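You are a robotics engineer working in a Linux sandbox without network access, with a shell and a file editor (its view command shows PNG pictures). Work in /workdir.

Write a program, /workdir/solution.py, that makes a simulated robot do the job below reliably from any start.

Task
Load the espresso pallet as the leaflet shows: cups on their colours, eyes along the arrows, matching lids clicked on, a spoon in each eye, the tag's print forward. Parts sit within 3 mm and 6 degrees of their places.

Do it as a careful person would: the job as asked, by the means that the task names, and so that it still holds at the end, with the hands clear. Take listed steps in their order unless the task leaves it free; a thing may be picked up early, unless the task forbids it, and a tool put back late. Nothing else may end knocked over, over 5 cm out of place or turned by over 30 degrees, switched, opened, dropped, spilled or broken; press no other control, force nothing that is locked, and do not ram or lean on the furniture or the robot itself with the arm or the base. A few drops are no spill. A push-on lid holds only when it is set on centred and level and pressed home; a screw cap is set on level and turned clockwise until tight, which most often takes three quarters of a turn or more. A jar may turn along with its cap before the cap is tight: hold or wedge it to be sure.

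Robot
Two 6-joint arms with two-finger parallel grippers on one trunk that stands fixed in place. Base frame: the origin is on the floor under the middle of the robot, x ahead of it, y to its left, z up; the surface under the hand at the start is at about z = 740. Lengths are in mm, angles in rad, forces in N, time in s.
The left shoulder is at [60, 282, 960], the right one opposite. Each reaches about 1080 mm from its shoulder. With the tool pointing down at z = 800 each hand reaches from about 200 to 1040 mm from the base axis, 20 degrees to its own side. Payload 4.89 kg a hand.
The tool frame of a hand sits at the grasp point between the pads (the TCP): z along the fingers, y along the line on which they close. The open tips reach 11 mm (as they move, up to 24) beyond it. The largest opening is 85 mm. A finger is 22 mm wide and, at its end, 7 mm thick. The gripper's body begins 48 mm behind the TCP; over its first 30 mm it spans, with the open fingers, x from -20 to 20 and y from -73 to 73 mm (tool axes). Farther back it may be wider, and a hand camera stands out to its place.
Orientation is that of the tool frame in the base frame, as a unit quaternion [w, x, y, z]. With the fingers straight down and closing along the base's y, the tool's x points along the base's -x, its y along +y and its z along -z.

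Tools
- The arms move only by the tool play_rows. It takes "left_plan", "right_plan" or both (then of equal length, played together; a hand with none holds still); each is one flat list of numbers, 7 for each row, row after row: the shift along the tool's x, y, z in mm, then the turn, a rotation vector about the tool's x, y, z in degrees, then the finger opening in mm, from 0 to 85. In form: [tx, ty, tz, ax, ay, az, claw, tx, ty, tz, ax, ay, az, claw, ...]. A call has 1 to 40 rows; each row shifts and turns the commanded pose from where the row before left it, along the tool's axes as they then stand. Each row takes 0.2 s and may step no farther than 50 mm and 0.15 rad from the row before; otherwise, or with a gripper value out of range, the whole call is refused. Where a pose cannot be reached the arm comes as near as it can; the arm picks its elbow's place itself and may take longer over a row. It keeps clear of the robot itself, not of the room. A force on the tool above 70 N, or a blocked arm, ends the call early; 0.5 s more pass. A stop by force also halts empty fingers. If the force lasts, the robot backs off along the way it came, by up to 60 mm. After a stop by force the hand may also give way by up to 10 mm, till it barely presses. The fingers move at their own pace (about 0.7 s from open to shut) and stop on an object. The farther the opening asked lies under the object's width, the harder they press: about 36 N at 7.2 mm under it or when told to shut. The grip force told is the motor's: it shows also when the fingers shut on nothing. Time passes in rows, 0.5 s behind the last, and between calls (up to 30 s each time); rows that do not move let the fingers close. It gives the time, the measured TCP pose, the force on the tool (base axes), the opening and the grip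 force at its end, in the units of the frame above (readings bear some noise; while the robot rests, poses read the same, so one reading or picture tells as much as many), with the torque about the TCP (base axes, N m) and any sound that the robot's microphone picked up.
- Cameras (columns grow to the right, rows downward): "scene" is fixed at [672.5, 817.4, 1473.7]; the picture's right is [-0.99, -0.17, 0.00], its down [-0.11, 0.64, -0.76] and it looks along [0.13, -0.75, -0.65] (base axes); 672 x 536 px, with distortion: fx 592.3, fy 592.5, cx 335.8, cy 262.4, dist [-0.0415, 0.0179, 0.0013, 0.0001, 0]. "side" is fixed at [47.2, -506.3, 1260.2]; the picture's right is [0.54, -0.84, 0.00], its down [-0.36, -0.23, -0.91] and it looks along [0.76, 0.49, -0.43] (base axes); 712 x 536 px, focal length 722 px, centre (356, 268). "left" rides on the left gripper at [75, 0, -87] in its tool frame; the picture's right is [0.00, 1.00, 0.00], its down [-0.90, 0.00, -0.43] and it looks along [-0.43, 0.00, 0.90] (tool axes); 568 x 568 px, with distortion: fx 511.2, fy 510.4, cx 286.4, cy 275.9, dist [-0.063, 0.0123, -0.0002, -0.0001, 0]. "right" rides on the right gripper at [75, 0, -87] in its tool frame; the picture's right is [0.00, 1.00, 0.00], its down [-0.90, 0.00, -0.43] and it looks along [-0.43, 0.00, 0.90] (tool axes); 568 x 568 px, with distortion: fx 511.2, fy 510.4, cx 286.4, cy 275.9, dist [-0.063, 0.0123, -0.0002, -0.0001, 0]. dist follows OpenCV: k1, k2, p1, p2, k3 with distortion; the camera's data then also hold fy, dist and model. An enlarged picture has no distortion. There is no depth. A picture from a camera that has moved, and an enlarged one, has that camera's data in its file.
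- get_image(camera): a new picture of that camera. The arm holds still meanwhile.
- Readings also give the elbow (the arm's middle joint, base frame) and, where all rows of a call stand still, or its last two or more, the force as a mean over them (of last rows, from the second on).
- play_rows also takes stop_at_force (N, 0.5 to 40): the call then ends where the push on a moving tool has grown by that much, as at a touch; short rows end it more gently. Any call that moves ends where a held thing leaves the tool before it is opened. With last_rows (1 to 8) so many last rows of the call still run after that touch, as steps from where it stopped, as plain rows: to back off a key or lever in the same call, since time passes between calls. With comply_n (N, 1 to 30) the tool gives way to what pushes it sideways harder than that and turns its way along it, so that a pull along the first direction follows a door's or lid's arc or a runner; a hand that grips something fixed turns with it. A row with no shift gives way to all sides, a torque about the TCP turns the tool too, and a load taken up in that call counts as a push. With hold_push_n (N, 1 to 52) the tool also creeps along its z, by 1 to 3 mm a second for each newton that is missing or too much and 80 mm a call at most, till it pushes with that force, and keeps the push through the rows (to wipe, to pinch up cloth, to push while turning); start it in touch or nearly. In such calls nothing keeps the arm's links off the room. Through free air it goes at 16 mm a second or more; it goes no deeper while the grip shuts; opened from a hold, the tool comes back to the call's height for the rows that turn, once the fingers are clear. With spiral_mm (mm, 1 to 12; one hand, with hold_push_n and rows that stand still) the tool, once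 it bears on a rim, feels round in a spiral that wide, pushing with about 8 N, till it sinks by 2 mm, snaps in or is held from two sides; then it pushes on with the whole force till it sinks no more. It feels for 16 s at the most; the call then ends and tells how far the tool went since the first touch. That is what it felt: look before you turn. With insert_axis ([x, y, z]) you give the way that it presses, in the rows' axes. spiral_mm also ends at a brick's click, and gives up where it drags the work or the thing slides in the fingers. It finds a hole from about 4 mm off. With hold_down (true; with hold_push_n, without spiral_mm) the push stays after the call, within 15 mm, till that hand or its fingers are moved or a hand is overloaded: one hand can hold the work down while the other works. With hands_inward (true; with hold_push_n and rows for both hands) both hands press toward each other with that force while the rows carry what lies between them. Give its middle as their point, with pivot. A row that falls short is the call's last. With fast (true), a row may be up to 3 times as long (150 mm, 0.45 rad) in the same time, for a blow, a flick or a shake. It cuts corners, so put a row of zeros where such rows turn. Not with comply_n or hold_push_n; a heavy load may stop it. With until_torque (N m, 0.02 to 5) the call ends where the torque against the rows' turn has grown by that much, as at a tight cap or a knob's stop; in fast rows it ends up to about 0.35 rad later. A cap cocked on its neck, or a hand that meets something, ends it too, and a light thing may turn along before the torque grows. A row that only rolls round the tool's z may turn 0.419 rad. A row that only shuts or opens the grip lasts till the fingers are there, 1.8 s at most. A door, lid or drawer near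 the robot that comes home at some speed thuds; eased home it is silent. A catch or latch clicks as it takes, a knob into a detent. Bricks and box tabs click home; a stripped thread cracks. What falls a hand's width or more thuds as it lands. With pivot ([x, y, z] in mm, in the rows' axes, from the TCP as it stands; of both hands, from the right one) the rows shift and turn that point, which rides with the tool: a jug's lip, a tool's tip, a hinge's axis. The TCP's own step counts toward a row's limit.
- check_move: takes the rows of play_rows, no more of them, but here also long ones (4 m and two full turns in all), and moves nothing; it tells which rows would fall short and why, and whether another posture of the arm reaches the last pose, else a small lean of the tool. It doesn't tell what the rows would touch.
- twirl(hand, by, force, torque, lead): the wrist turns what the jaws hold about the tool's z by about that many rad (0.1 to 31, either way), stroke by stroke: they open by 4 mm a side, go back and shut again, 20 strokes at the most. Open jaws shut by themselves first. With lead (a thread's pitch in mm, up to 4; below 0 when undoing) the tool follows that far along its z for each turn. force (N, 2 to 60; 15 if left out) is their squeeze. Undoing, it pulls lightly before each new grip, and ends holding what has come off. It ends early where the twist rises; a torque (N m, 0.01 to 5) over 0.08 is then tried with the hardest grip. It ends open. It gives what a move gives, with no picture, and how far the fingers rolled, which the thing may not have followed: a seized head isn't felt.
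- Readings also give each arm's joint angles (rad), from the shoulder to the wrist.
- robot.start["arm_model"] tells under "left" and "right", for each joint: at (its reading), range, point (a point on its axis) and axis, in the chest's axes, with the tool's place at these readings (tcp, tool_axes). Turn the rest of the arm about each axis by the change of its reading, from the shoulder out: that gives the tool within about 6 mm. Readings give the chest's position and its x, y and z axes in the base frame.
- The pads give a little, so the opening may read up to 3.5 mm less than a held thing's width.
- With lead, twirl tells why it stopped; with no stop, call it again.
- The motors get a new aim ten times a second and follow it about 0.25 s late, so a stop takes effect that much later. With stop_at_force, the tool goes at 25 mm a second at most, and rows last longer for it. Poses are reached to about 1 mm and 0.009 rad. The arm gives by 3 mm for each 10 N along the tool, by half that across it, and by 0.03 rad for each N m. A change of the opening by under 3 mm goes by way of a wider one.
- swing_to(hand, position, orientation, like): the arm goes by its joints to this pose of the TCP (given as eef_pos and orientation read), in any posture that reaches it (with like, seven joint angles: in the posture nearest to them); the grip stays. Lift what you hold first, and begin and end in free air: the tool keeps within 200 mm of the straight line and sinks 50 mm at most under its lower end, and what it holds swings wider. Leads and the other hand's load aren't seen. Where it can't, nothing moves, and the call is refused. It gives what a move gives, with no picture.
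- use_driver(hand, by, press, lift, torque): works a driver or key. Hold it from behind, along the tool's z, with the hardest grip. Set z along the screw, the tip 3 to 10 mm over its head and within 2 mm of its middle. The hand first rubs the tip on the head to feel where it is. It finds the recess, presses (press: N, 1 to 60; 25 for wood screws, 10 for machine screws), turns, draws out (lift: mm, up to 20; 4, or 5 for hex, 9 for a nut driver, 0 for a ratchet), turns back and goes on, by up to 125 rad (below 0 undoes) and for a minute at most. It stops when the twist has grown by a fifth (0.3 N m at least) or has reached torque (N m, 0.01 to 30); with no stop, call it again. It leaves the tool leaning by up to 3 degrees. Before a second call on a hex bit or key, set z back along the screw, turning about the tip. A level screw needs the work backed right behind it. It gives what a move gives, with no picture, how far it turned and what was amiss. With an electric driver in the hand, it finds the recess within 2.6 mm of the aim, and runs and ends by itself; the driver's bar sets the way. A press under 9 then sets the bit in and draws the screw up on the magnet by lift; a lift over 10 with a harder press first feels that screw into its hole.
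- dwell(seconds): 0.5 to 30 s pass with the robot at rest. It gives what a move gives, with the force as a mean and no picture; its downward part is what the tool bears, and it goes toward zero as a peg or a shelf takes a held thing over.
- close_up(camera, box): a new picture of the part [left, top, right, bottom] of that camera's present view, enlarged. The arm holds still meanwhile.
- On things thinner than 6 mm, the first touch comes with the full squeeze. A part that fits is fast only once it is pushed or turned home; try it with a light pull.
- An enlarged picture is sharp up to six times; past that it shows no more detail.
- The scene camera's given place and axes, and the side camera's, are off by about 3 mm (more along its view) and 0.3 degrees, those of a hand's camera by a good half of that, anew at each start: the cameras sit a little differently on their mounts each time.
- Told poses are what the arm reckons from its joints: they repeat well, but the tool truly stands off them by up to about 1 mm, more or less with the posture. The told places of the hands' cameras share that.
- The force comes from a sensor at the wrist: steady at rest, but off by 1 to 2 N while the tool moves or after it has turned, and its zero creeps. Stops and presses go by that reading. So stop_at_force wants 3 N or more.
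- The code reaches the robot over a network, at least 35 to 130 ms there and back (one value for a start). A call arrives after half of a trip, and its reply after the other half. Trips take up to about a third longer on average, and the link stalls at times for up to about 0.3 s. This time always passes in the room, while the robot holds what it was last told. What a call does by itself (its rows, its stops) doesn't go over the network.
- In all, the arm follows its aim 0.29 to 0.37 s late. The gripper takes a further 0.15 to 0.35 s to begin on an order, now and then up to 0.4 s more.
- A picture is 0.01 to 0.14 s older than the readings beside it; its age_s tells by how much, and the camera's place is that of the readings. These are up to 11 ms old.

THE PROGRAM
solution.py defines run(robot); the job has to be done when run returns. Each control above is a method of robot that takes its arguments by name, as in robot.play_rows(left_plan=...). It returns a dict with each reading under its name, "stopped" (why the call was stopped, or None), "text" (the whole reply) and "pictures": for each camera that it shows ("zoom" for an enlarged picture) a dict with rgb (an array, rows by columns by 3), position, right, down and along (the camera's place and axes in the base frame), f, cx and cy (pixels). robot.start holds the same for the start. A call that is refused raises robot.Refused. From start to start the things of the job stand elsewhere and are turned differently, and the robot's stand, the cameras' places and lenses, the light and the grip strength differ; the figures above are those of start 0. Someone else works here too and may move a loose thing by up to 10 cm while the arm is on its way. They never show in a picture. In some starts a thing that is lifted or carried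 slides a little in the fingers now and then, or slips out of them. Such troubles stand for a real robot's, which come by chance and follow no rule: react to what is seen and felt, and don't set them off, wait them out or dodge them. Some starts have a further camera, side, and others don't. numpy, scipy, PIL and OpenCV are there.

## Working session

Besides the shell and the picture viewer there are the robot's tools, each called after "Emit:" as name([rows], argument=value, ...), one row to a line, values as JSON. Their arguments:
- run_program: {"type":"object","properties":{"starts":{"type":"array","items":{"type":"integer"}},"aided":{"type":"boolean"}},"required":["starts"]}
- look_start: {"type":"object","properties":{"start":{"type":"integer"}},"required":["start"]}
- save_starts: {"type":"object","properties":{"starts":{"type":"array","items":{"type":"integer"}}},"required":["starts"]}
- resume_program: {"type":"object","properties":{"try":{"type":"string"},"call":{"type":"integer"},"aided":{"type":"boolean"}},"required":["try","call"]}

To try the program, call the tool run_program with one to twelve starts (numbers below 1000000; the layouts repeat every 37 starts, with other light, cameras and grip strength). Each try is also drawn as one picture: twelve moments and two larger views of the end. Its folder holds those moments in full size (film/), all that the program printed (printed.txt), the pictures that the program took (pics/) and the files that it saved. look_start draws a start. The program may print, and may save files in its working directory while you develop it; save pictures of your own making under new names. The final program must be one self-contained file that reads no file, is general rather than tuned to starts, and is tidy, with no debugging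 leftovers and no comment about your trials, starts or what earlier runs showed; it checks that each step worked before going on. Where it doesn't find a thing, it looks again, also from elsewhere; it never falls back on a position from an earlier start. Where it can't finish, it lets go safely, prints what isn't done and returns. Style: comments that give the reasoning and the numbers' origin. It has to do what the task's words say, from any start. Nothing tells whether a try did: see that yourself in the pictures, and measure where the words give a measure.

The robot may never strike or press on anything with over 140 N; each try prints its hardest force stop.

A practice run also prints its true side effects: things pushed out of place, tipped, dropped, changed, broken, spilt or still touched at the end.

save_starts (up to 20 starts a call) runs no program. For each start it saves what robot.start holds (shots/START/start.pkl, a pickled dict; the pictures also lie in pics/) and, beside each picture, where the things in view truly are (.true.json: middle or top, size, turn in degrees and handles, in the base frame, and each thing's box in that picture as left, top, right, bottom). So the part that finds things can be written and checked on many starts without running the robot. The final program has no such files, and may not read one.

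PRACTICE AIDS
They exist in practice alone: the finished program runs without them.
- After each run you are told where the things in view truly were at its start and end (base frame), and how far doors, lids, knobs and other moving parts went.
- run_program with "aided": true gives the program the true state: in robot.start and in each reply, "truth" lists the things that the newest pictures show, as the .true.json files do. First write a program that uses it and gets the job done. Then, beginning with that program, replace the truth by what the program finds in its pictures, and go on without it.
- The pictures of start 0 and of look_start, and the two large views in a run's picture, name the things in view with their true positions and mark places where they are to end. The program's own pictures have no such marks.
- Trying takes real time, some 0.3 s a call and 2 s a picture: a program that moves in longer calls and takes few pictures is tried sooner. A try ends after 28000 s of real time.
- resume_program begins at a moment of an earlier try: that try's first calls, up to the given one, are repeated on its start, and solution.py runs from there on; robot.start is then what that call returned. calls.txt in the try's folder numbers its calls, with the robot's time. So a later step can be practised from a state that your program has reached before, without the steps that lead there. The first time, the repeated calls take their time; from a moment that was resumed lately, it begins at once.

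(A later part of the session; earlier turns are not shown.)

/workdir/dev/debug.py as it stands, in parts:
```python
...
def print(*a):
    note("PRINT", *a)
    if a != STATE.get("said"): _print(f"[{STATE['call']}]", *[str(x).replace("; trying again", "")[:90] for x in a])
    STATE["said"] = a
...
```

Emit:
run_program(starts=[236,237,238,239,240,241,242,243,244,245,246,247])

```text
start 236: the program ran to its end; ended at 577 s after 344 calls; force stops 0; side effects: none; picture: runs/041_start236/film.png
truly, at the start (base frame, mm): espresso cup middle [615.0, 251.0, 771.0], turned 84.0 degrees; tasting spoon middle [715.0, -15.0, 787.0], turned -90.0 degrees; espresso cup middle [1014.0, 375.0, 759.0], turned 75.0 degrees; tasting spoon middle [715.0, -65.0, 787.0], turned -90.0 degrees; espresso cup middle [712.0, 429.0, 779.0], turned 166.0 degrees; tasting spoon middle [715.0, -115.0, 787.0], turned -90.0 degrees; espresso cup middle [828.0, 294.0, 779.0], turned -14.0 degrees; tasting spoon middle [715.0, -165.0, 787.0], turned -90.0 degrees; batch tag middle [700.0, 335.0, 766.0], turned -90.0 degrees; espresso lid middle [650.0, -265.0, 747.0], turned 150.0 degrees; espresso lid middle [867.0, -38.0, 755.0], turned -169.0 degrees; espresso lid middle [871.0, -232.0, 753.0], turned 77.0 degrees; espresso lid middle [643.0, 96.0, 752.0], turned 31.0 degrees
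truly, at the end (base frame, mm): espresso cup middle [872.0, 169.0, 799.0], turned 92.0 degrees; tasting spoon middle [871.0, 198.0, 809.0], turned 89.0 degrees; espresso cup middle [872.0, 62.0, 799.0], turned -90.0 degrees; tasting spoon middle [781.0, 199.0, 809.0], turned 90.0 degrees; espresso cup middle [782.0, 170.0, 799.0], turned 91.0 degrees; tasting spoon middle [872.0, 33.0, 809.0], turned -90.0 degrees; espresso cup middle [781.0, 63.0, 799.0], turned -90.0 degrees; tasting spoon middle [780.0, 34.0, 809.0], turned -90.0 degrees; batch tag middle [720.0, 115.0, 786.0], turned -90.0 degrees; espresso lid middle [872.0, 160.0, 829.0], turned -161.0 degrees; espresso lid middle [872.0, 71.0, 829.0], turned -139.0 degrees; espresso lid middle [782.0, 161.0, 829.0], turned -163.0 degrees; espresso lid middle [781.0, 71.0, 829.0], turned 14.0 degrees

start 237: the program ran to its end; ended at 511 s after 295 calls; force stops 0; side effects: none; picture: runs/041_start237/film.png
truly, at the start (base frame, mm): espresso cup middle [771.0, 130.0, 779.0], turned -180.0 degrees; tasting spoon middle [715.0, -165.0, 787.0], turned -90.0 degrees; espresso cup middle [993.0, 301.0, 771.0], turned -40.0 degrees; tasting spoon middle [715.0, -215.0, 787.0], turned -90.0 degrees; espresso cup middle [634.0, 57.0, 771.0], turned 85.0 degrees; tasting spoon middle [715.0, -265.0, 787.0], turned -90.0 degrees; espresso cup middle [773.0, 317.0, 771.0], turned -112.0 degrees; tasting spoon middle [715.0, -315.0, 787.0], turned -90.0 degrees; batch tag middle [700.0, 185.0, 766.0], turned -90.0 degrees; espresso lid middle [651.0, -343.0, 753.0], turned 9.0 degrees; espresso lid middle [648.0, -146.0, 753.0], turned 88.0 degrees; espresso lid middle [906.0,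 -255.0, 755.0], turned -101.0 degrees; espresso lid middle [790.0, -362.0, 755.0], turned -62.0 degrees; espresso pallet middle [815.0, -35.0, 765.0], turned -90.0 degrees; cup set board middle [800.0, -35.0, 768.0], turned -90.0 degrees
truly, at the end (base frame, mm): espresso cup middle [870.0, 20.0, 799.0], turned 90.0 degrees; tasting spoon middle [870.0, 49.0, 809.0], turned 90.0 degrees; espresso cup middle [871.0, -88.0, 799.0], turned -88.0 degrees; tasting spoon middle [780.0, 48.0, 809.0], turned 91.0 degrees; espresso cup middle [780.0, 17.0, 799.0], turned 90.0 degrees; tasting spoon middle [872.0, -119.0, 809.0], turned -90.0 degrees; espresso cup middle [781.0, -89.0, 799.0], turned -90.0 degrees; tasting spoon middle [780.0, -118.0, 809.0], turned -90.0 degrees; batch tag middle [721.0, -35.0, 786.0], turned -90.0 degrees; espresso lid middle [870.0, 11.0, 829.0], turned -93.0 degrees; espresso lid middle [871.0, -80.0, 829.0], turned -1.0 degrees; espresso lid middle [780.0, 9.0, 829.0], turned -86.0 degrees; espresso lid middle [781.0, -80.0, 829.0], turned -47.0 degrees

start 238: the program ran to its end; ended at 533 s after 288 calls; force stops 0; side effects: none; picture: runs/041_start238/film.png
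truly, at the start (base frame, mm): espresso cup middle [771.0, 280.0, 779.0], turned -180.0 degrees; tasting spoon middle [715.0, -15.0, 787.0], turned -90.0 degrees; espresso cup middle [917.0, 423.0, 779.0], turned 146.0 degrees; tasting spoon middle [715.0, -65.0, 787.0], turned -90.0 degrees; espresso cup middle [698.0, 513.0, 764.0], turned 104.0 degrees; tasting spoon middle [715.0, -115.0, 787.0], turned -90.0 degrees; espresso cup middle [846.0, 292.0, 779.0], turned 90.0 degrees; tasting spoon middle [715.0, -165.0, 787.0], turned -90.0 degrees; batch tag middle [700.0, 335.0, 766.0], turned -90.0 degrees; espresso lid middle [893.0, -184.0, 755.0], turned -113.0 degrees; espresso lid middle [838.0, -302.0, 747.0], turned -4.0 degrees; espresso lid middle [702.0, -237.0, 752.0], turned -55.0 degrees; espresso lid middle [627.0, -135.0, 747.0], turned 25.0 degrees; espresso pallet middle [815.0, 115.0, 765.0], turned -90.0 degrees; cup set board middle [800.0, 115.0, 768.0], turned -90.0 degrees
truly, at the end (base frame, mm): espresso cup middle [870.0, 167.0, 799.0], turned 91.0 degrees; tasting spoon middle [870.0, 197.0, 809.0], turned 90.0 degrees; espresso cup middle [871.0, 61.0, 799.0], turned -90.0 degrees; tasting spoon middle [780.0, 197.0, 809.0], turned 88.0 degrees; espresso cup middle [780.0, 168.0, 799.0], turned 90.0 degrees; tasting spoon middle [871.0, 32.0, 809.0], turned -92.0 degrees; espresso cup middle [780.0, 60.0, 799.0], turned -90.0 degrees; tasting spoon middle [780.0, 31.0, 809.0], turned -92.0 degrees; batch tag middle [720.0, 115.0, 786.0], turned -90.0 degrees; espresso lid middle [871.0, 159.0, 829.0], turned -82.0 degrees; espresso lid middle [871.0, 70.0, 829.0], turned 26.0 degrees; espresso lid middle [781.0, 159.0, 829.0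], turned 56.0 degrees; espresso lid middle [780.0, 69.0, 829.0], turned 40.0 degrees
red cup: it lies otherwise than it seemed; trying again
red cup: it lies otherwise than it seemed; trying again
red cup: it lies otherwise than it seemed; trying again

start 239: the program ran to its end; ended at 498 s after 271 calls; force stops 0; side effects: none; picture: runs/041_start239/film.png
truly, at the start (base frame, mm): espresso cup middle [701.0, 471.0, 771.0], turned 166.0 degrees; tasting spoon middle [715.0, -65.0, 787.0], turned -90.0 degrees; espresso cup middle [830.0, 294.0, 779.0], turned -155.0 degrees; tasting spoon middle [715.0, -115.0, 787.0], turned -90.0 degrees; espresso cup middle [1059.0, 355.0, 771.0], turned 136.0 degrees; tasting spoon middle [715.0, -165.0, 787.0], turned -90.0 degrees; espresso cup middle [928.0, 267.0, 779.0], turned 5.0 degrees; tasting spoon middle [715.0, -215.0, 787.0], turned -90.0 degrees; batch tag middle [700.0, 285.0, 766.0], turned -90.0 degrees; espresso lid middle [834.0, -187.0, 755.0], turned -107.0 degrees; espresso lid middle [1069.0, -236.0, 747.0], turned 82.0 degrees; espresso lid middle [890.0, -100.0, 755.0], turned -90.0 degrees; espresso lid middle [644.0, 98.0, 752.0], turned 75.0 degrees; espresso pallet middle [815.0, 65.0, 765.0], turned -90.0 degrees; cup set board middle [800.0, 65.0, 768.0], turned -90.0 degrees
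truly, at the end (base frame, mm): espresso cup middle [872.0, 119.0, 799.0], turned 90.0 degrees; tasting spoon middle [871.0, 148.0, 809.0], turned 90.0 degrees; espresso cup middle [871.0, 12.0, 799.0], turned -89.0 degrees; tasting spoon middle [780.0, 148.0, 809.0], turned 89.0 degrees; espresso cup middle [781.0, 119.0, 799.0], turned 90.0 degrees; tasting spoon middle [872.0, -17.0, 809.0], turned -89.0 degrees; espresso cup middle [781.0, 12.0, 799.0], turned -89.0 degrees; tasting spoon middle [780.0, -18.0, 809.0], turned -88.0 degrees; batch tag middle [720.0, 65.0, 786.0], turned -90.0 degrees; espresso lid middle [872.0, 110.0, 829.0], turned -106.0 degrees; espresso lid middle [871.0, 20.0, 829.0], turned 112.0 degrees; espresso lid middle [781.0, 110.0, 829.0], turned -75.0 degrees; espresso lid middle [781.0, 20.0, 829.0], turned 62.0 degrees
blue cup: it lies otherwise than it seemed; trying again

start 240: the program ran to its end; ended at 568 s after 305 calls; force stops 0; side effects: none; picture: runs/041_start240/film.png
truly, at the start (base frame, mm): espresso cup middle [626.0, 213.0, 771.0], turned 160.0 degrees; tasting spoon middle [715.0, -15.0, 787.0], turned -90.0 degrees; espresso cup middle [858.0, 412.0, 779.0], turned -170.0 degrees; tasting spoon middle [715.0, -65.0, 787.0], turned -90.0 degrees; espresso cup middle [741.0, 428.0, 779.0], turned 12.0 degrees; tasting spoon middle [715.0, -115.0, 787.0], turned -90.0 degrees; espresso cup middle [638.0, 403.0, 771.0], turned 75.0 degrees; tasting spoon middle [715.0, -165.0, 787.0], turned -90.0 degrees; batch tag middle [700.0, 335.0, 766.0], turned -90.0 degrees; espresso lid middle [920.0, -172.0, 755.0], turned -100.0 degrees; espresso lid middle [625.0, -160.0, 747.0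], turned 94.0 degrees; espresso lid middle [845.0, -56.0, 755.0], turned 88.0 degrees; espresso lid middle [879.0, -264.0, 747.0], turned 157.0 degrees; espresso pallet middle [815.0, 115.0, 765.0], turned -90.0 degrees; cup set board middle [800.0, 115.0, 768.0], turned -90.0 degrees
truly, at the end (base frame, mm): espresso cup middle [870.0, 167.0, 799.0], turned 90.0 degrees; tasting spoon middle [870.0, 197.0, 809.0], turned 89.0 degrees; espresso cup middle [871.0, 62.0, 799.0], turned -90.0 degrees; tasting spoon middle [780.0, 199.0, 809.0], turned 89.0 degrees; espresso cup middle [781.0, 169.0, 799.0], turned 91.0 degrees; tasting spoon middle [872.0, 32.0, 809.0], turned -90.0 degrees; espresso cup middle [781.0, 62.0, 799.0], turned -90.0 degrees; tasting spoon middle [781.0, 33.0, 809.0], turned -89.0 degrees; batch tag middle [719.0, 115.0, 786.0], turned -90.0 degrees; espresso lid middle [870.0, 159.0, 829.0], turned -72.0 degrees; espresso lid middle [871.0, 70.0, 829.0], turned 109.0 degrees; espresso lid middle [781.0, 160.0, 829.0], turned 104.0 degrees; espresso lid middle [781.0, 70.0, 829.0], turned 142.0 degrees

start 241: the program ran to its end; ended at 535 s after 293 calls; force stops 0; side effects: none; picture: runs/041_start241/film.png
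truly, at the start (base frame, mm): espresso cup middle [624.0, 269.0, 771.0], turned -104.0 degrees; tasting spoon middle [715.0, -115.0, 787.0], turned -90.0 degrees; espresso cup middle [609.0, 146.0, 759.0], turned -110.0 degrees; tasting spoon middle [715.0, -165.0, 787.0], turned -90.0 degrees; espresso cup middle [824.0, 288.0, 779.0], turned -164.0 degrees; tasting spoon middle [715.0, -215.0, 787.0], turned -90.0 degrees; espresso cup middle [886.0, 180.0, 779.0], turned -180.0 degrees; tasting spoon middle [715.0, -265.0, 787.0], turned -90.0 degrees; batch tag middle [700.0, 235.0, 766.0], turned -90.0 degrees; espresso lid middle [892.0, -147.0, 755.0], turned 142.0 degrees; espresso lid middle [651.0, -269.0, 753.0], turned -115.0 degrees; espresso lid middle [623.0, -135.0, 747.0], turned 123.0 degrees; espresso lid middle [651.0, 47.0, 753.0], turned -15.0 degrees; espresso pallet middle [815.0, 15.0, 765.0], turned -90.0 degrees; cup set board middle [800.0, 15.0, 768.0], turned -90.0 degrees
truly, at the end (base frame, mm): espresso cup middle [870.0, 69.0, 799.0], turned 90.0 degrees; tasting spoon middle [871.0, 98.0, 809.0], turned 89.0 degrees; espresso cup middle [871.0, -40.0, 799.0], turned -90.0 degrees; tasting spoon middle [782.0, 97.0, 809.0], turned 89.0 degrees; espresso cup middle [781.0, 68.0, 799.0], turned 90.0 degrees; tasting spoon middle [871.0, -69.0, 809.0], turned -89.0 degrees; espresso cup middle [781.0, -38.0, 799.0], turned -90.0 degrees; tasting spoon middle [780.0, -67.0, 809.0], turned -89.0 degrees; batch tag middle [721.0, 16.0, 786.0], turned -90.0 degrees; espresso lid middle [870.0, 60.0, 829.0], turned 142.0 degrees; espresso lid middle [871.0, -31.0, 829.0], turned 122.0 degrees; espresso lid middle [781.0, 59.0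, 829.0], turned 137.0 degrees; espresso lid middle [781.0, -29.0, 829.0], turned -1.0 degrees

start 242: the program ran to its end; ended at 572 s after 329 calls; force stops 0; side effects: none; picture: runs/041_start242/film.png
truly, at the start (base frame, mm): espresso cup middle [708.0, 84.0, 759.0], turned 85.0 degrees; tasting spoon middle [815.0, -215.0, 787.0], turned -90.0 degrees; espresso cup middle [856.0, 158.0, 779.0], turned -85.0 degrees; tasting spoon middle [815.0, -265.0, 787.0], turned -90.0 degrees; espresso cup middle [1006.0, 84.0, 779.0], turned 85.0 degrees; tasting spoon middle [815.0, -315.0, 787.0], turned -90.0 degrees; espresso cup middle [933.0, 294.0, 771.0], turned 29.0 degrees; tasting spoon middle [815.0, -365.0, 787.0], turned -90.0 degrees; batch tag middle [800.0, 135.0, 766.0], turned -90.0 degrees; espresso lid middle [999.0, -485.0, 747.0], turned -1.0 degrees; espresso lid middle [743.0, -246.0, 752.0], turned 40.0 degrees; espresso lid middle [795.0, -431.0, 753.0], turned -36.0 degrees; espresso lid middle [950.0, -256.0, 755.0], turned -96.0 degrees
truly, at the end (base frame, mm): espresso cup middle [971.0, -30.0, 799.0], turned 90.0 degrees; tasting spoon middle [971.0, -1.0, 809.0], turned 85.0 degrees; espresso cup middle [971.0, -137.0, 799.0], turned -91.0 degrees; tasting spoon middle [881.0, -1.0, 809.0], turned 90.0 degrees; espresso cup middle [882.0, -31.0, 799.0], turned 90.0 degrees; tasting spoon middle [971.0, -167.0, 809.0], turned -91.0 degrees; espresso cup middle [881.0, -137.0, 799.0], turned -90.0 degrees; tasting spoon middle [881.0, -166.0, 809.0], turned -92.0 degrees; batch tag middle [819.0, -84.0, 786.0], turned -90.0 degrees; espresso lid middle [971.0, -39.0, 829.0], turned 58.0 degrees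; espresso lid middle [971.0, -129.0, 829.0], turned -96.0 degrees; espresso lid middle [882.0, -39.0, 829.0], turned 55.0 degrees; espresso lid middle [881.0, -129.0, 829.0], turned -82.0 degrees

start 243: the program ran to its end; ended at 565 s after 294 calls; force stops 0; side effects: none; picture: runs/041_start243/film.png
truly, at the start (base frame, mm): espresso cup middle [863.0, 311.0, 759.0], turned 172.0 degrees; tasting spoon middle [715.0, -215.0, 787.0], turned -90.0 degrees; espresso cup middle [891.0, 101.0, 779.0], turned 172.0 degrees; tasting spoon middle [715.0, -265.0, 787.0], turned -90.0 degrees; espresso cup middle [719.0, 232.0, 779.0], turned -88.0 degrees; tasting spoon middle [715.0, -315.0, 787.0], turned -90.0 degrees; espresso cup middle [1018.0, 202.0, 771.0], turned 133.0 degrees; tasting spoon middle [715.0, -365.0, 787.0], turned -90.0 degrees; batch tag middle [700.0, 135.0, 766.0], turned -90.0 degrees; espresso lid middle [825.0, -275.0, 755.0], turned 120.0 degrees; espresso lid middle [873.0, -477.0, 747.0], turned -81.0 degrees; espresso lid middle [636.0, -9.0, 751.0], turned 8.0 degrees; espresso lid middle [919.0, -242.0, 755.0], turned 155.0 degrees; espresso pallet middle [815.0, -85.0, 765.0], turned -90.0 degrees; cup set board middle [800.0, -85.0, 768.0], turned -90.0 degrees
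truly, at the end (base frame, mm): espresso cup middle [871.0, -31.0, 799.0], turned 91.0 degrees; tasting spoon middle [872.0, -2.0, 809.0], turned 88.0 degrees; espresso cup middle [870.0, -138.0, 799.0], turned -89.0 degrees; tasting spoon middle [780.0, -1.0, 809.0], turned 91.0 degrees; espresso cup middle [781.0, -30.0, 799.0], turned 91.0 degrees; tasting spoon middle [871.0, -168.0, 809.0], turned -91.0 degrees; espresso cup middle [781.0, -139.0, 799.0], turned -90.0 degrees; tasting spoon middle [781.0, -168.0, 809.0], turned -92.0 degrees; batch tag middle [720.0, -85.0, 786.0], turned -90.0 degrees; espresso lid middle [872.0, -40.0, 829.0], turned 120.0 degrees; espresso lid middle [870.0, -130.0, 829.0], turned -50.0 degrees; espresso lid middle [781.0, -39.0, 829.0], turned 24.0 degrees; espresso lid middle [781.0, -130.0, 829.0], turned 170.0 degrees

start 244: the program ran to its end; ended at 517 s after 283 calls; force stops 0; side effects: none; picture: runs/041_start244/film.png
truly, at the start (base frame, mm): espresso cup middle [769.0, 211.0, 779.0], turned 157.0 degrees; tasting spoon middle [715.0, -115.0, 787.0], turned -90.0 degrees; espresso cup middle [870.0, 277.0, 779.0], turned -69.0 degrees; tasting spoon middle [715.0, -165.0, 787.0], turned -90.0 degrees; espresso cup middle [775.0, 339.0, 779.0], turned 26.0 degrees; tasting spoon middle [715.0, -215.0, 787.0], turned -90.0 degrees; espresso cup middle [878.0, 185.0, 779.0], turned -94.0 degrees; tasting spoon middle [715.0, -265.0, 787.0], turned -90.0 degrees; batch tag middle [700.0, 235.0, 766.0], turned -90.0 degrees; espresso lid middle [936.0, -301.0, 753.0], turned -132.0 degrees; espresso lid middle [833.0, -284.0, 755.0], turned 150.0 degrees; espresso lid middle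 [653.0, -25.0, 754.0], turned 27.0 degrees; espresso lid middle [694.0, -343.0, 752.0], turned 47.0 degrees; espresso pallet middle [815.0, 15.0, 765.0], turned -90.0 degrees; cup set board middle [800.0, 15.0, 768.0], turned -90.0 degrees
truly, at the end (base frame, mm): espresso cup middle [870.0, 69.0, 799.0], turned 90.0 degrees; tasting spoon middle [870.0, 98.0, 809.0], turned 88.0 degrees; espresso cup middle [870.0, -38.0, 799.0], turned -90.0 degrees; tasting spoon middle [780.0, 98.0, 809.0], turned 89.0 degrees; espresso cup middle [781.0, 68.0, 799.0], turned 91.0 degrees; tasting spoon middle [871.0, -67.0, 809.0], turned -92.0 degrees; espresso cup middle [780.0, -39.0, 799.0], turned -90.0 degrees; tasting spoon middle [780.0, -68.0, 809.0], turned -91.0 degrees; batch tag middle [720.0, 15.0, 786.0], turned -90.0 degrees; espresso lid middle [870.0, 60.0, 829.0], turned -74.0 degrees; espresso lid middle [870.0, -30.0, 829.0], turned 179.0 degrees; espresso lid middle [781.0, 59.0, 829.0], turned 13.0 degrees; espresso lid middle [780.0, -30.0, 829.0], turned 93.0 degrees
blue cup: it lies otherwise than it seemed; trying again
orange lid: stopped in row 11 (right hand): the held thing left the tool; the commanded pose is now the measured one; trying again
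yellow spoon: it slipped out as it was lifted; trying again

start 245: the program ran to its end; ended at 558 s after 285 calls; force stops 0; side effects: none; picture: runs/041_start245/film.png
truly, at the start (base frame, mm): espresso cup middle [820.0, 304.0, 779.0], turned 31.0 degrees; tasting spoon middle [765.0, -65.0, 787.0], turned -90.0 degrees; espresso cup middle [929.0, 245.0, 779.0], turned -66.0 degrees; tasting spoon middle [765.0, -115.0, 787.0], turned -90.0 degrees; espresso cup middle [824.0, 461.0, 759.0], turned 1.0 degrees; tasting spoon middle [765.0, -165.0, 787.0], turned -90.0 degrees; espresso cup middle [650.0, 278.0, 771.0], turned -92.0 degrees; tasting spoon middle [765.0, -215.0, 787.0], turned -90.0 degrees; batch tag middle [750.0, 285.0, 766.0], turned -90.0 degrees; espresso lid middle [857.0, -238.0, 755.0], turned -133.0 degrees; espresso lid middle [701.0, -52.0, 753.0], turned -39.0 degrees; espresso lid middle [839.0, -98.0, 755.0], turned -60.0 degrees; espresso lid middle [711.0, -297.0, 751.0], turned -75.0 degrees; espresso pallet middle [865.0, 65.0, 765.0], turned -90.0 degrees; cup set board middle [850.0, 65.0, 768.0], turned -90.0 degrees
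truly, at the end (base frame, mm): espresso cup middle [922.0, 119.0, 799.0], turned 91.0 degrees; tasting spoon middle [921.0, 148.0, 809.0], turned 90.0 degrees; espresso cup middle [921.0, 10.0, 799.0], turned -90.0 degrees; tasting spoon middle [832.0, 149.0, 809.0], turned 90.0 degrees; espresso cup middle [831.0, 119.0, 799.0], turned 90.0 degrees; tasting spoon middle [920.0, -19.0, 809.0], turned -90.0 degrees; espresso cup middle [831.0, 11.0, 799.0], turned -90.0 degrees; tasting spoon middle [831.0, -19.0, 809.0], turned -92.0 degrees; batch tag middle [770.0, 65.0, 786.0], turned -90.0 degrees; espresso lid middle [922.0, 110.0, 829.0], turned -117.0 degrees; espresso lid middle [921.0, 19.0, 829.0], turned 82.0 degrees; espresso lid middle [831.0, 111.0, 829.0], turned -150.0 degrees; espresso lid middle [831.0, 20.0, 829.0], turned -1.0 degrees
red cup: it lies otherwise than it seemed; trying again

start 246: the program ran to its end; ended at 510 s after 275 calls; force stops 0; side effects: none; picture: runs/041_start246/film.png
truly, at the start (base frame, mm): espresso cup middle [810.0, 348.0, 779.0], turned 96.0 degrees; tasting spoon middle [765.0, -65.0, 787.0], turned -90.0 degrees; espresso cup middle [925.0, 382.0, 779.0], turned 135.0 degrees; tasting spoon middle [765.0, -115.0, 787.0], turned -90.0 degrees; espresso cup middle [661.0, 255.0, 771.0], turned 125.0 degrees; tasting spoon middle [765.0, -165.0, 787.0], turned -90.0 degrees; espresso cup middle [971.0, 253.0, 779.0], turned -88.0 degrees; tasting spoon middle [765.0, -215.0, 787.0], turned -90.0 degrees; batch tag middle [750.0, 285.0, 766.0], turned -90.0 degrees; espresso lid middle [857.0, -230.0, 755.0], turned -74.0 degrees; espresso lid middle [697.0, -31.0, 753.0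], turned 92.0 degrees; espresso lid middle [852.0, -119.0, 755.0], turned 30.0 degrees; espresso lid middle [822.0, -341.0, 747.0], turned 107.0 degrees
truly, at the end (base frame, mm): espresso cup middle [920.0, 119.0, 799.0], turned 90.0 degrees; tasting spoon middle [921.0, 149.0, 809.0], turned 90.0 degrees; espresso cup middle [921.0, 13.0, 799.0], turned -90.0 degrees; tasting spoon middle [830.0, 148.0, 809.0], turned 88.0 degrees; espresso cup middle [831.0, 118.0, 799.0], turned 91.0 degrees; tasting spoon middle [921.0, -16.0, 809.0], turned -92.0 degrees; espresso cup middle [831.0, 12.0, 799.0], turned -89.0 degrees; tasting spoon middle [831.0, -17.0, 809.0], turned -90.0 degrees; batch tag middle [770.0, 66.0, 786.0], turned -90.0 degrees; espresso lid middle [920.0, 111.0, 829.0], turned -58.0 degrees; espresso lid middle [921.0, 21.0, 829.0], turned 86.0 degrees; espresso lid middle [831.0, 110.0, 829.0], turned -30.0 degrees; espresso lid middle [830.0, 21.0, 829.0], turned 139.0 degrees
orange lid: it lies otherwise than it seemed; trying again
orange lid: it lies otherwise than it seemed; trying again

start 247: the program ran to its end; ended at 477 s after 272 calls; force stops 0; side effects: none; picture: runs/041_start247/film.png
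truly, at the start (base frame, mm): espresso cup middle [641.0, 320.0, 771.0], turned 8.0 degrees; tasting spoon middle [715.0, -65.0, 787.0], turned -90.0 degrees; espresso cup middle [920.0, 364.0, 779.0], turned -174.0 degrees; tasting spoon middle [715.0, -115.0, 787.0], turned -90.0 degrees; espresso cup middle [628.0, 224.0, 771.0], turned 58.0 degrees; tasting spoon middle [715.0, -165.0, 787.0], turned -90.0 degrees; espresso cup middle [601.0, 109.0, 771.0], turned -130.0 degrees; tasting spoon middle [715.0, -215.0, 787.0], turned -90.0 degrees; batch tag middle [700.0, 285.0, 766.0], turned -90.0 degrees; espresso lid middle [882.0, -286.0, 752.0], turned 13.0 degrees; espresso lid middle [1020.0, -216.0, 747.0], turned 180.0 degrees; espresso lid middle [880.0, -138.0, 755.0], turned 150.0 degrees; espresso lid middle [781.0, -235.0, 755.0], turned 29.0 degrees; espresso pallet middle [815.0, 65.0, 765.0], turned -90.0 degrees; cup set board middle [800.0, 65.0, 768.0], turned -90.0 degrees
truly, at the end (base frame, mm): espresso cup middle [871.0, 120.0, 799.0], turned 89.0 degrees; tasting spoon middle [871.0, 149.0, 809.0], turned 88.0 degrees; espresso cup middle [871.0, 12.0, 799.0], turned -91.0 degrees; tasting spoon middle [781.0, 149.0, 809.0], turned 90.0 degrees; espresso cup middle [782.0, 120.0, 799.0], turned 90.0 degrees; tasting spoon middle [870.0, -17.0, 809.0], turned -87.0 degrees; espresso cup middle [781.0, 11.0, 799.0], turned -91.0 degrees; tasting spoon middle [780.0, -17.0, 809.0], turned -90.0 degrees; batch tag middle [720.0, 65.0, 786.0], turned -90.0 degrees; espresso lid middle [871.0, 111.0, 829.0], turned 124.0 degrees; espresso lid middle [871.0, 20.0, 829.0], turned -151.0 degrees; espresso lid middle [782.0, 111.0, 829.0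], turned -180.0 degrees; espresso lid middle [781.0, 20.0, 829.0], turned 59.0 degrees
```

```bash
cd /workdir && ls runs/041_start236 && cat > t_041.py <<'EOF'
import numpy as np
# start: (tag xy at start, cups, spoons, tag, lids) from run_program's "truly at the end"
D={
236:((700,335),[(872,169,92),(872,62,-90),(782,170,91),(781,63,-90)],[(871,198,89),(781,199,90),(872,33,-90),(780,34,-90)],(720,115,-90),[(872,160),(872,71),(782,161),(781,71)]),
237:((700,185),[(870,20,90),(871,-88,-88),(780,17,90),(781,-89,-90)],[(870,49,90),(780,48,91),(872,-119,-90),(780,-118,-90)],(721,-35,-90),[(870,11),(871,-80),(780,9),(781,-80)]),
238:((700,335),[(870,167,91),(871,61,-90),(780,168,90),(780,60,-90)],[(870,197,90),(780,197,88),(871,32,-92),(780,31,-92)],(720,115,-90),[(871,159),(871,70),(781,159),(780,69)]),
239:((700,285),[(872,119,90),(871,12,-89),(781,119,90),(781,12,-89)],[(871,148,90),(780,148,89),(872,-17,-89),(780,-18,-88)],(720,65,-90),[(872,110),(871,20),(781,110),(781,20)]),
240:((700,335),[(870,167,90),(871,62,-90),(781,169,91),(781,62,-90)],[(870,197,89),(780,199,89),(872,32,-90),(781,33,-89)],(719,115,-90),[(870,159),(871,70),(781,160),(781,70)]),
241:((700,235),[(870,69,90),(871,-40,-90),(781,68,90),(781,-38,-90)],[(871,98,89),(782,97,89),(871,-69,-89),(780,-67,-89)],(721,16,-90),[(870,60),(871,-31),(781,59),(781,-29)]),
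242:((800,135),[(971,-30,90),(971,-137,-91),(882,-31,90),(881,-137,-90)],[(971,-1,85),(881,-1,90),(971,-167,-91),(881,-166,-92)],(819,-84,-90),[(971,-39),(971,-129),(882,-39),(881,-129)]),
243:((700,135),[(871,-31,91),(870,-138,-89),(781,-30,91),(781,-139,-90)],[(872,-2,88),(780,-1,91),(871,-168,-91),(781,-168,-92)],(720,-85,-90),[(872,-40),(870,-130),(781,-39),(781,-130)]),
244:((700,235),[(870,69,90),(870,-38,-90),(781,68,91),(780,-39,-90)],[(870,98,88),(780,98,89),(871,-67,-92),(780,-68,-91)],(720,15,-90),[(870,60),(870,-30),(781,59),(780,-30)]),
245:((750,285),[(922,119,91),(921,10,-90),(831,119,90),(831,11,-90)],[(921,148,90),(832,149,90),(920,-19,-90),(831,-19,-92)],(770,65,-90),[(922,110),(921,19),(831,111),(831,20)]),
246:((750,285),[(920,119,90),(921,13,-90),(831,118,91),(831,12,-89)],[(921,149,90),(830,148,88),(921,-16,-92),(831,-17,-90)],(770,66,-90),[(920,111),(921,21),(831,110),(830,21)]),
247:((700,285),[(871,120,89),(871,12,-91),(782,120,90),(781,11,-91)],[(871,149,88),(781,149,90),(870,-17,-87),(780,-17,-90)],(720,65,-90),[(871,111),(871,20),(782,111),(781,20)]),
}
def ev(D):
  for s,(t0,c,sp,tg,l) in D.items():
    P=np.array(t0)+(115,-220)
    def e(ps,dy):
        r=[];a=[]
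        for p in ps:
            q=np.array(p[:2])-P
            n=np.array([56 if q[0]>11 else -34, dy*np.sign(q[1])])
            r.append(np.linalg.norm(q-n))
            if len(p)>2:a.append(abs(p[2]-90*np.sign(q[1])))
        return max(r),max(a or [0])
    print(s,'cup %.1f mm %d deg'%e(c,53.6),'| spoon %.1f mm %d deg'%e(sp,83.2),'| lid %.1f'%e(l,45)[0],'| tag %.1f mm %d deg'%(np.linalg.norm(np.array(tg[:2])-P-(-95,0)),abs(tg[2]+90)))
if __name__=='__main__': ev(D)
EOF
python t_041.py; for s in 236 242 244; do echo == $s; cat runs/041_start$s/printed.txt; done
```

```text
calls.txt
film
film.png
pics
printed.txt
solution.py
236 cup 1.7 mm 2 deg | spoon 2.4 mm 1 deg | lid 1.4 | tag 0.0 mm 0 deg
237 cup 1.9 mm 2 deg | spoon 1.3 mm 1 deg | lid 1.4 | tag 1.0 mm 0 deg
238 cup 1.9 mm 1 deg | spoon 1.6 mm 2 deg | lid 1.4 | tag 0.0 mm 0 deg
239 cup 1.1 mm 1 deg | spoon 1.6 mm 2 deg | lid 1.0 | tag 0.0 mm 0 deg
240 cup 1.9 mm 1 deg | spoon 1.6 mm 1 deg | lid 1.4 | tag 1.0 mm 0 deg
241 cup 1.4 mm 0 deg | spoon 1.6 mm 1 deg | lid 1.0 | tag 1.4 mm 0 deg
242 cup 1.6 mm 1 deg | spoon 2.2 mm 5 deg | lid 1.4 | tag 1.4 mm 0 deg
243 cup 1.4 mm 1 deg | spoon 1.3 mm 2 deg | lid 1.0 | tag 0.0 mm 0 deg
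244 cup 1.2 mm 1 deg | spoon 1.2 mm 2 deg | lid 1.0 | tag 0.0 mm 0 deg
245 cup 1.4 mm 1 deg | spoon 1.3 mm 2 deg | lid 1.0 | tag 0.0 mm 0 deg
246 cup 1.6 mm 1 deg | spoon 2.2 mm 2 deg | lid 1.4 | tag 1.0 mm 0 deg
247 cup 1.7 mm 1 deg | spoon 1.6 mm 3 deg | lid 1.4 | tag 0.0 mm 0 deg
== 236
== 242
== 244
blue cup: it lies otherwise than it seemed; trying again
orange lid: stopped in row 11 (right hand): the held thing left the tool; the commanded pose is now the measured one; trying again
yellow spoon: it slipped out as it was lifted; trying again
```

View /workdir/runs/041_start242/film.png

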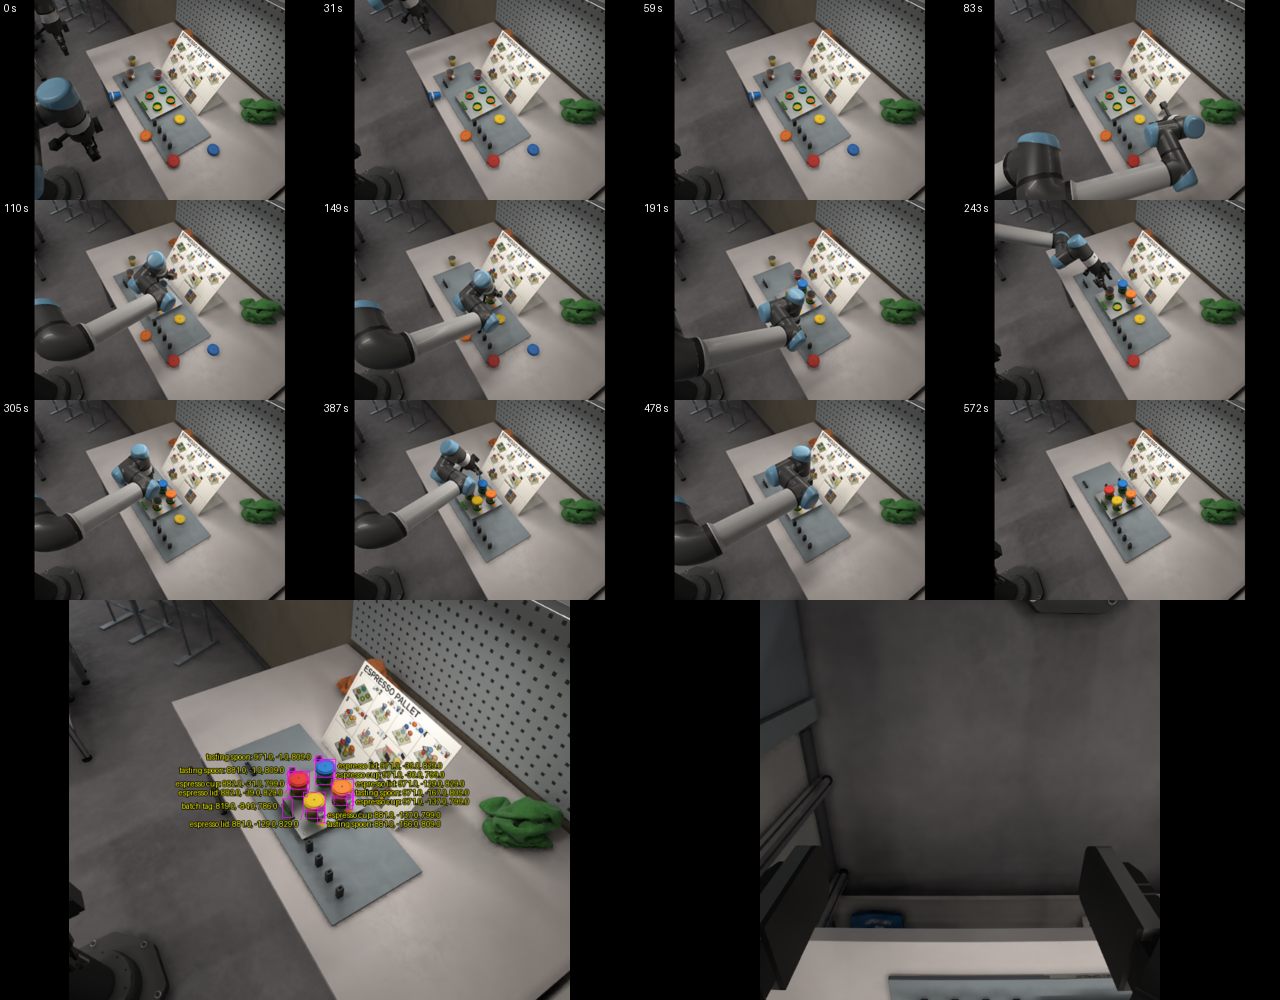

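```bash
cd /workdir && ls runs/041_start242/pics | tail -12; ls runs/041_start242/film; tail -25 runs/041_start242/calls.txt | cut -c1-160
```

```text
352_right.json
352_right.png
354_zoom.json
354_zoom.png
363_right.json
363_right.png
366_right.json
366_right.png
368_right.json
368_right.png
370_right.json
370_right.png
00_0s.png
01_31s.png
02_59s.png
03_83s.png
04_110s.png
05_149s.png
06_191s.png
07_243s.png
08_305s.png
09_387s.png
10_478s.png
11_572s.png
305 537.4 s play_rows
306 540.2 s play_rows
307 542.0 s play_rows
308 543.3 s play_rows
309 544.3 s play_rows
310 544.4 s get_image
311 545.5 s play_rows
312 545.5 s close_up
313 546.7 s play_rows
314 547.5 s play_rows
315 548.4 s play_rows
316 550.6 s play_rows
317 551.8 s play_rows
318 553.0 s play_rows
319 554.4 s play_rows
320 555.7 s play_rows
321 555.7 s get_image
322 559.7 s play_rows
323 559.7 s get_image
324 562.6 s play_rows
325 562.6 s get_image
326 566.6 s play_rows
327 566.6 s get_image
328 567.7 s play_rows
329 572.0 s play_rows
```

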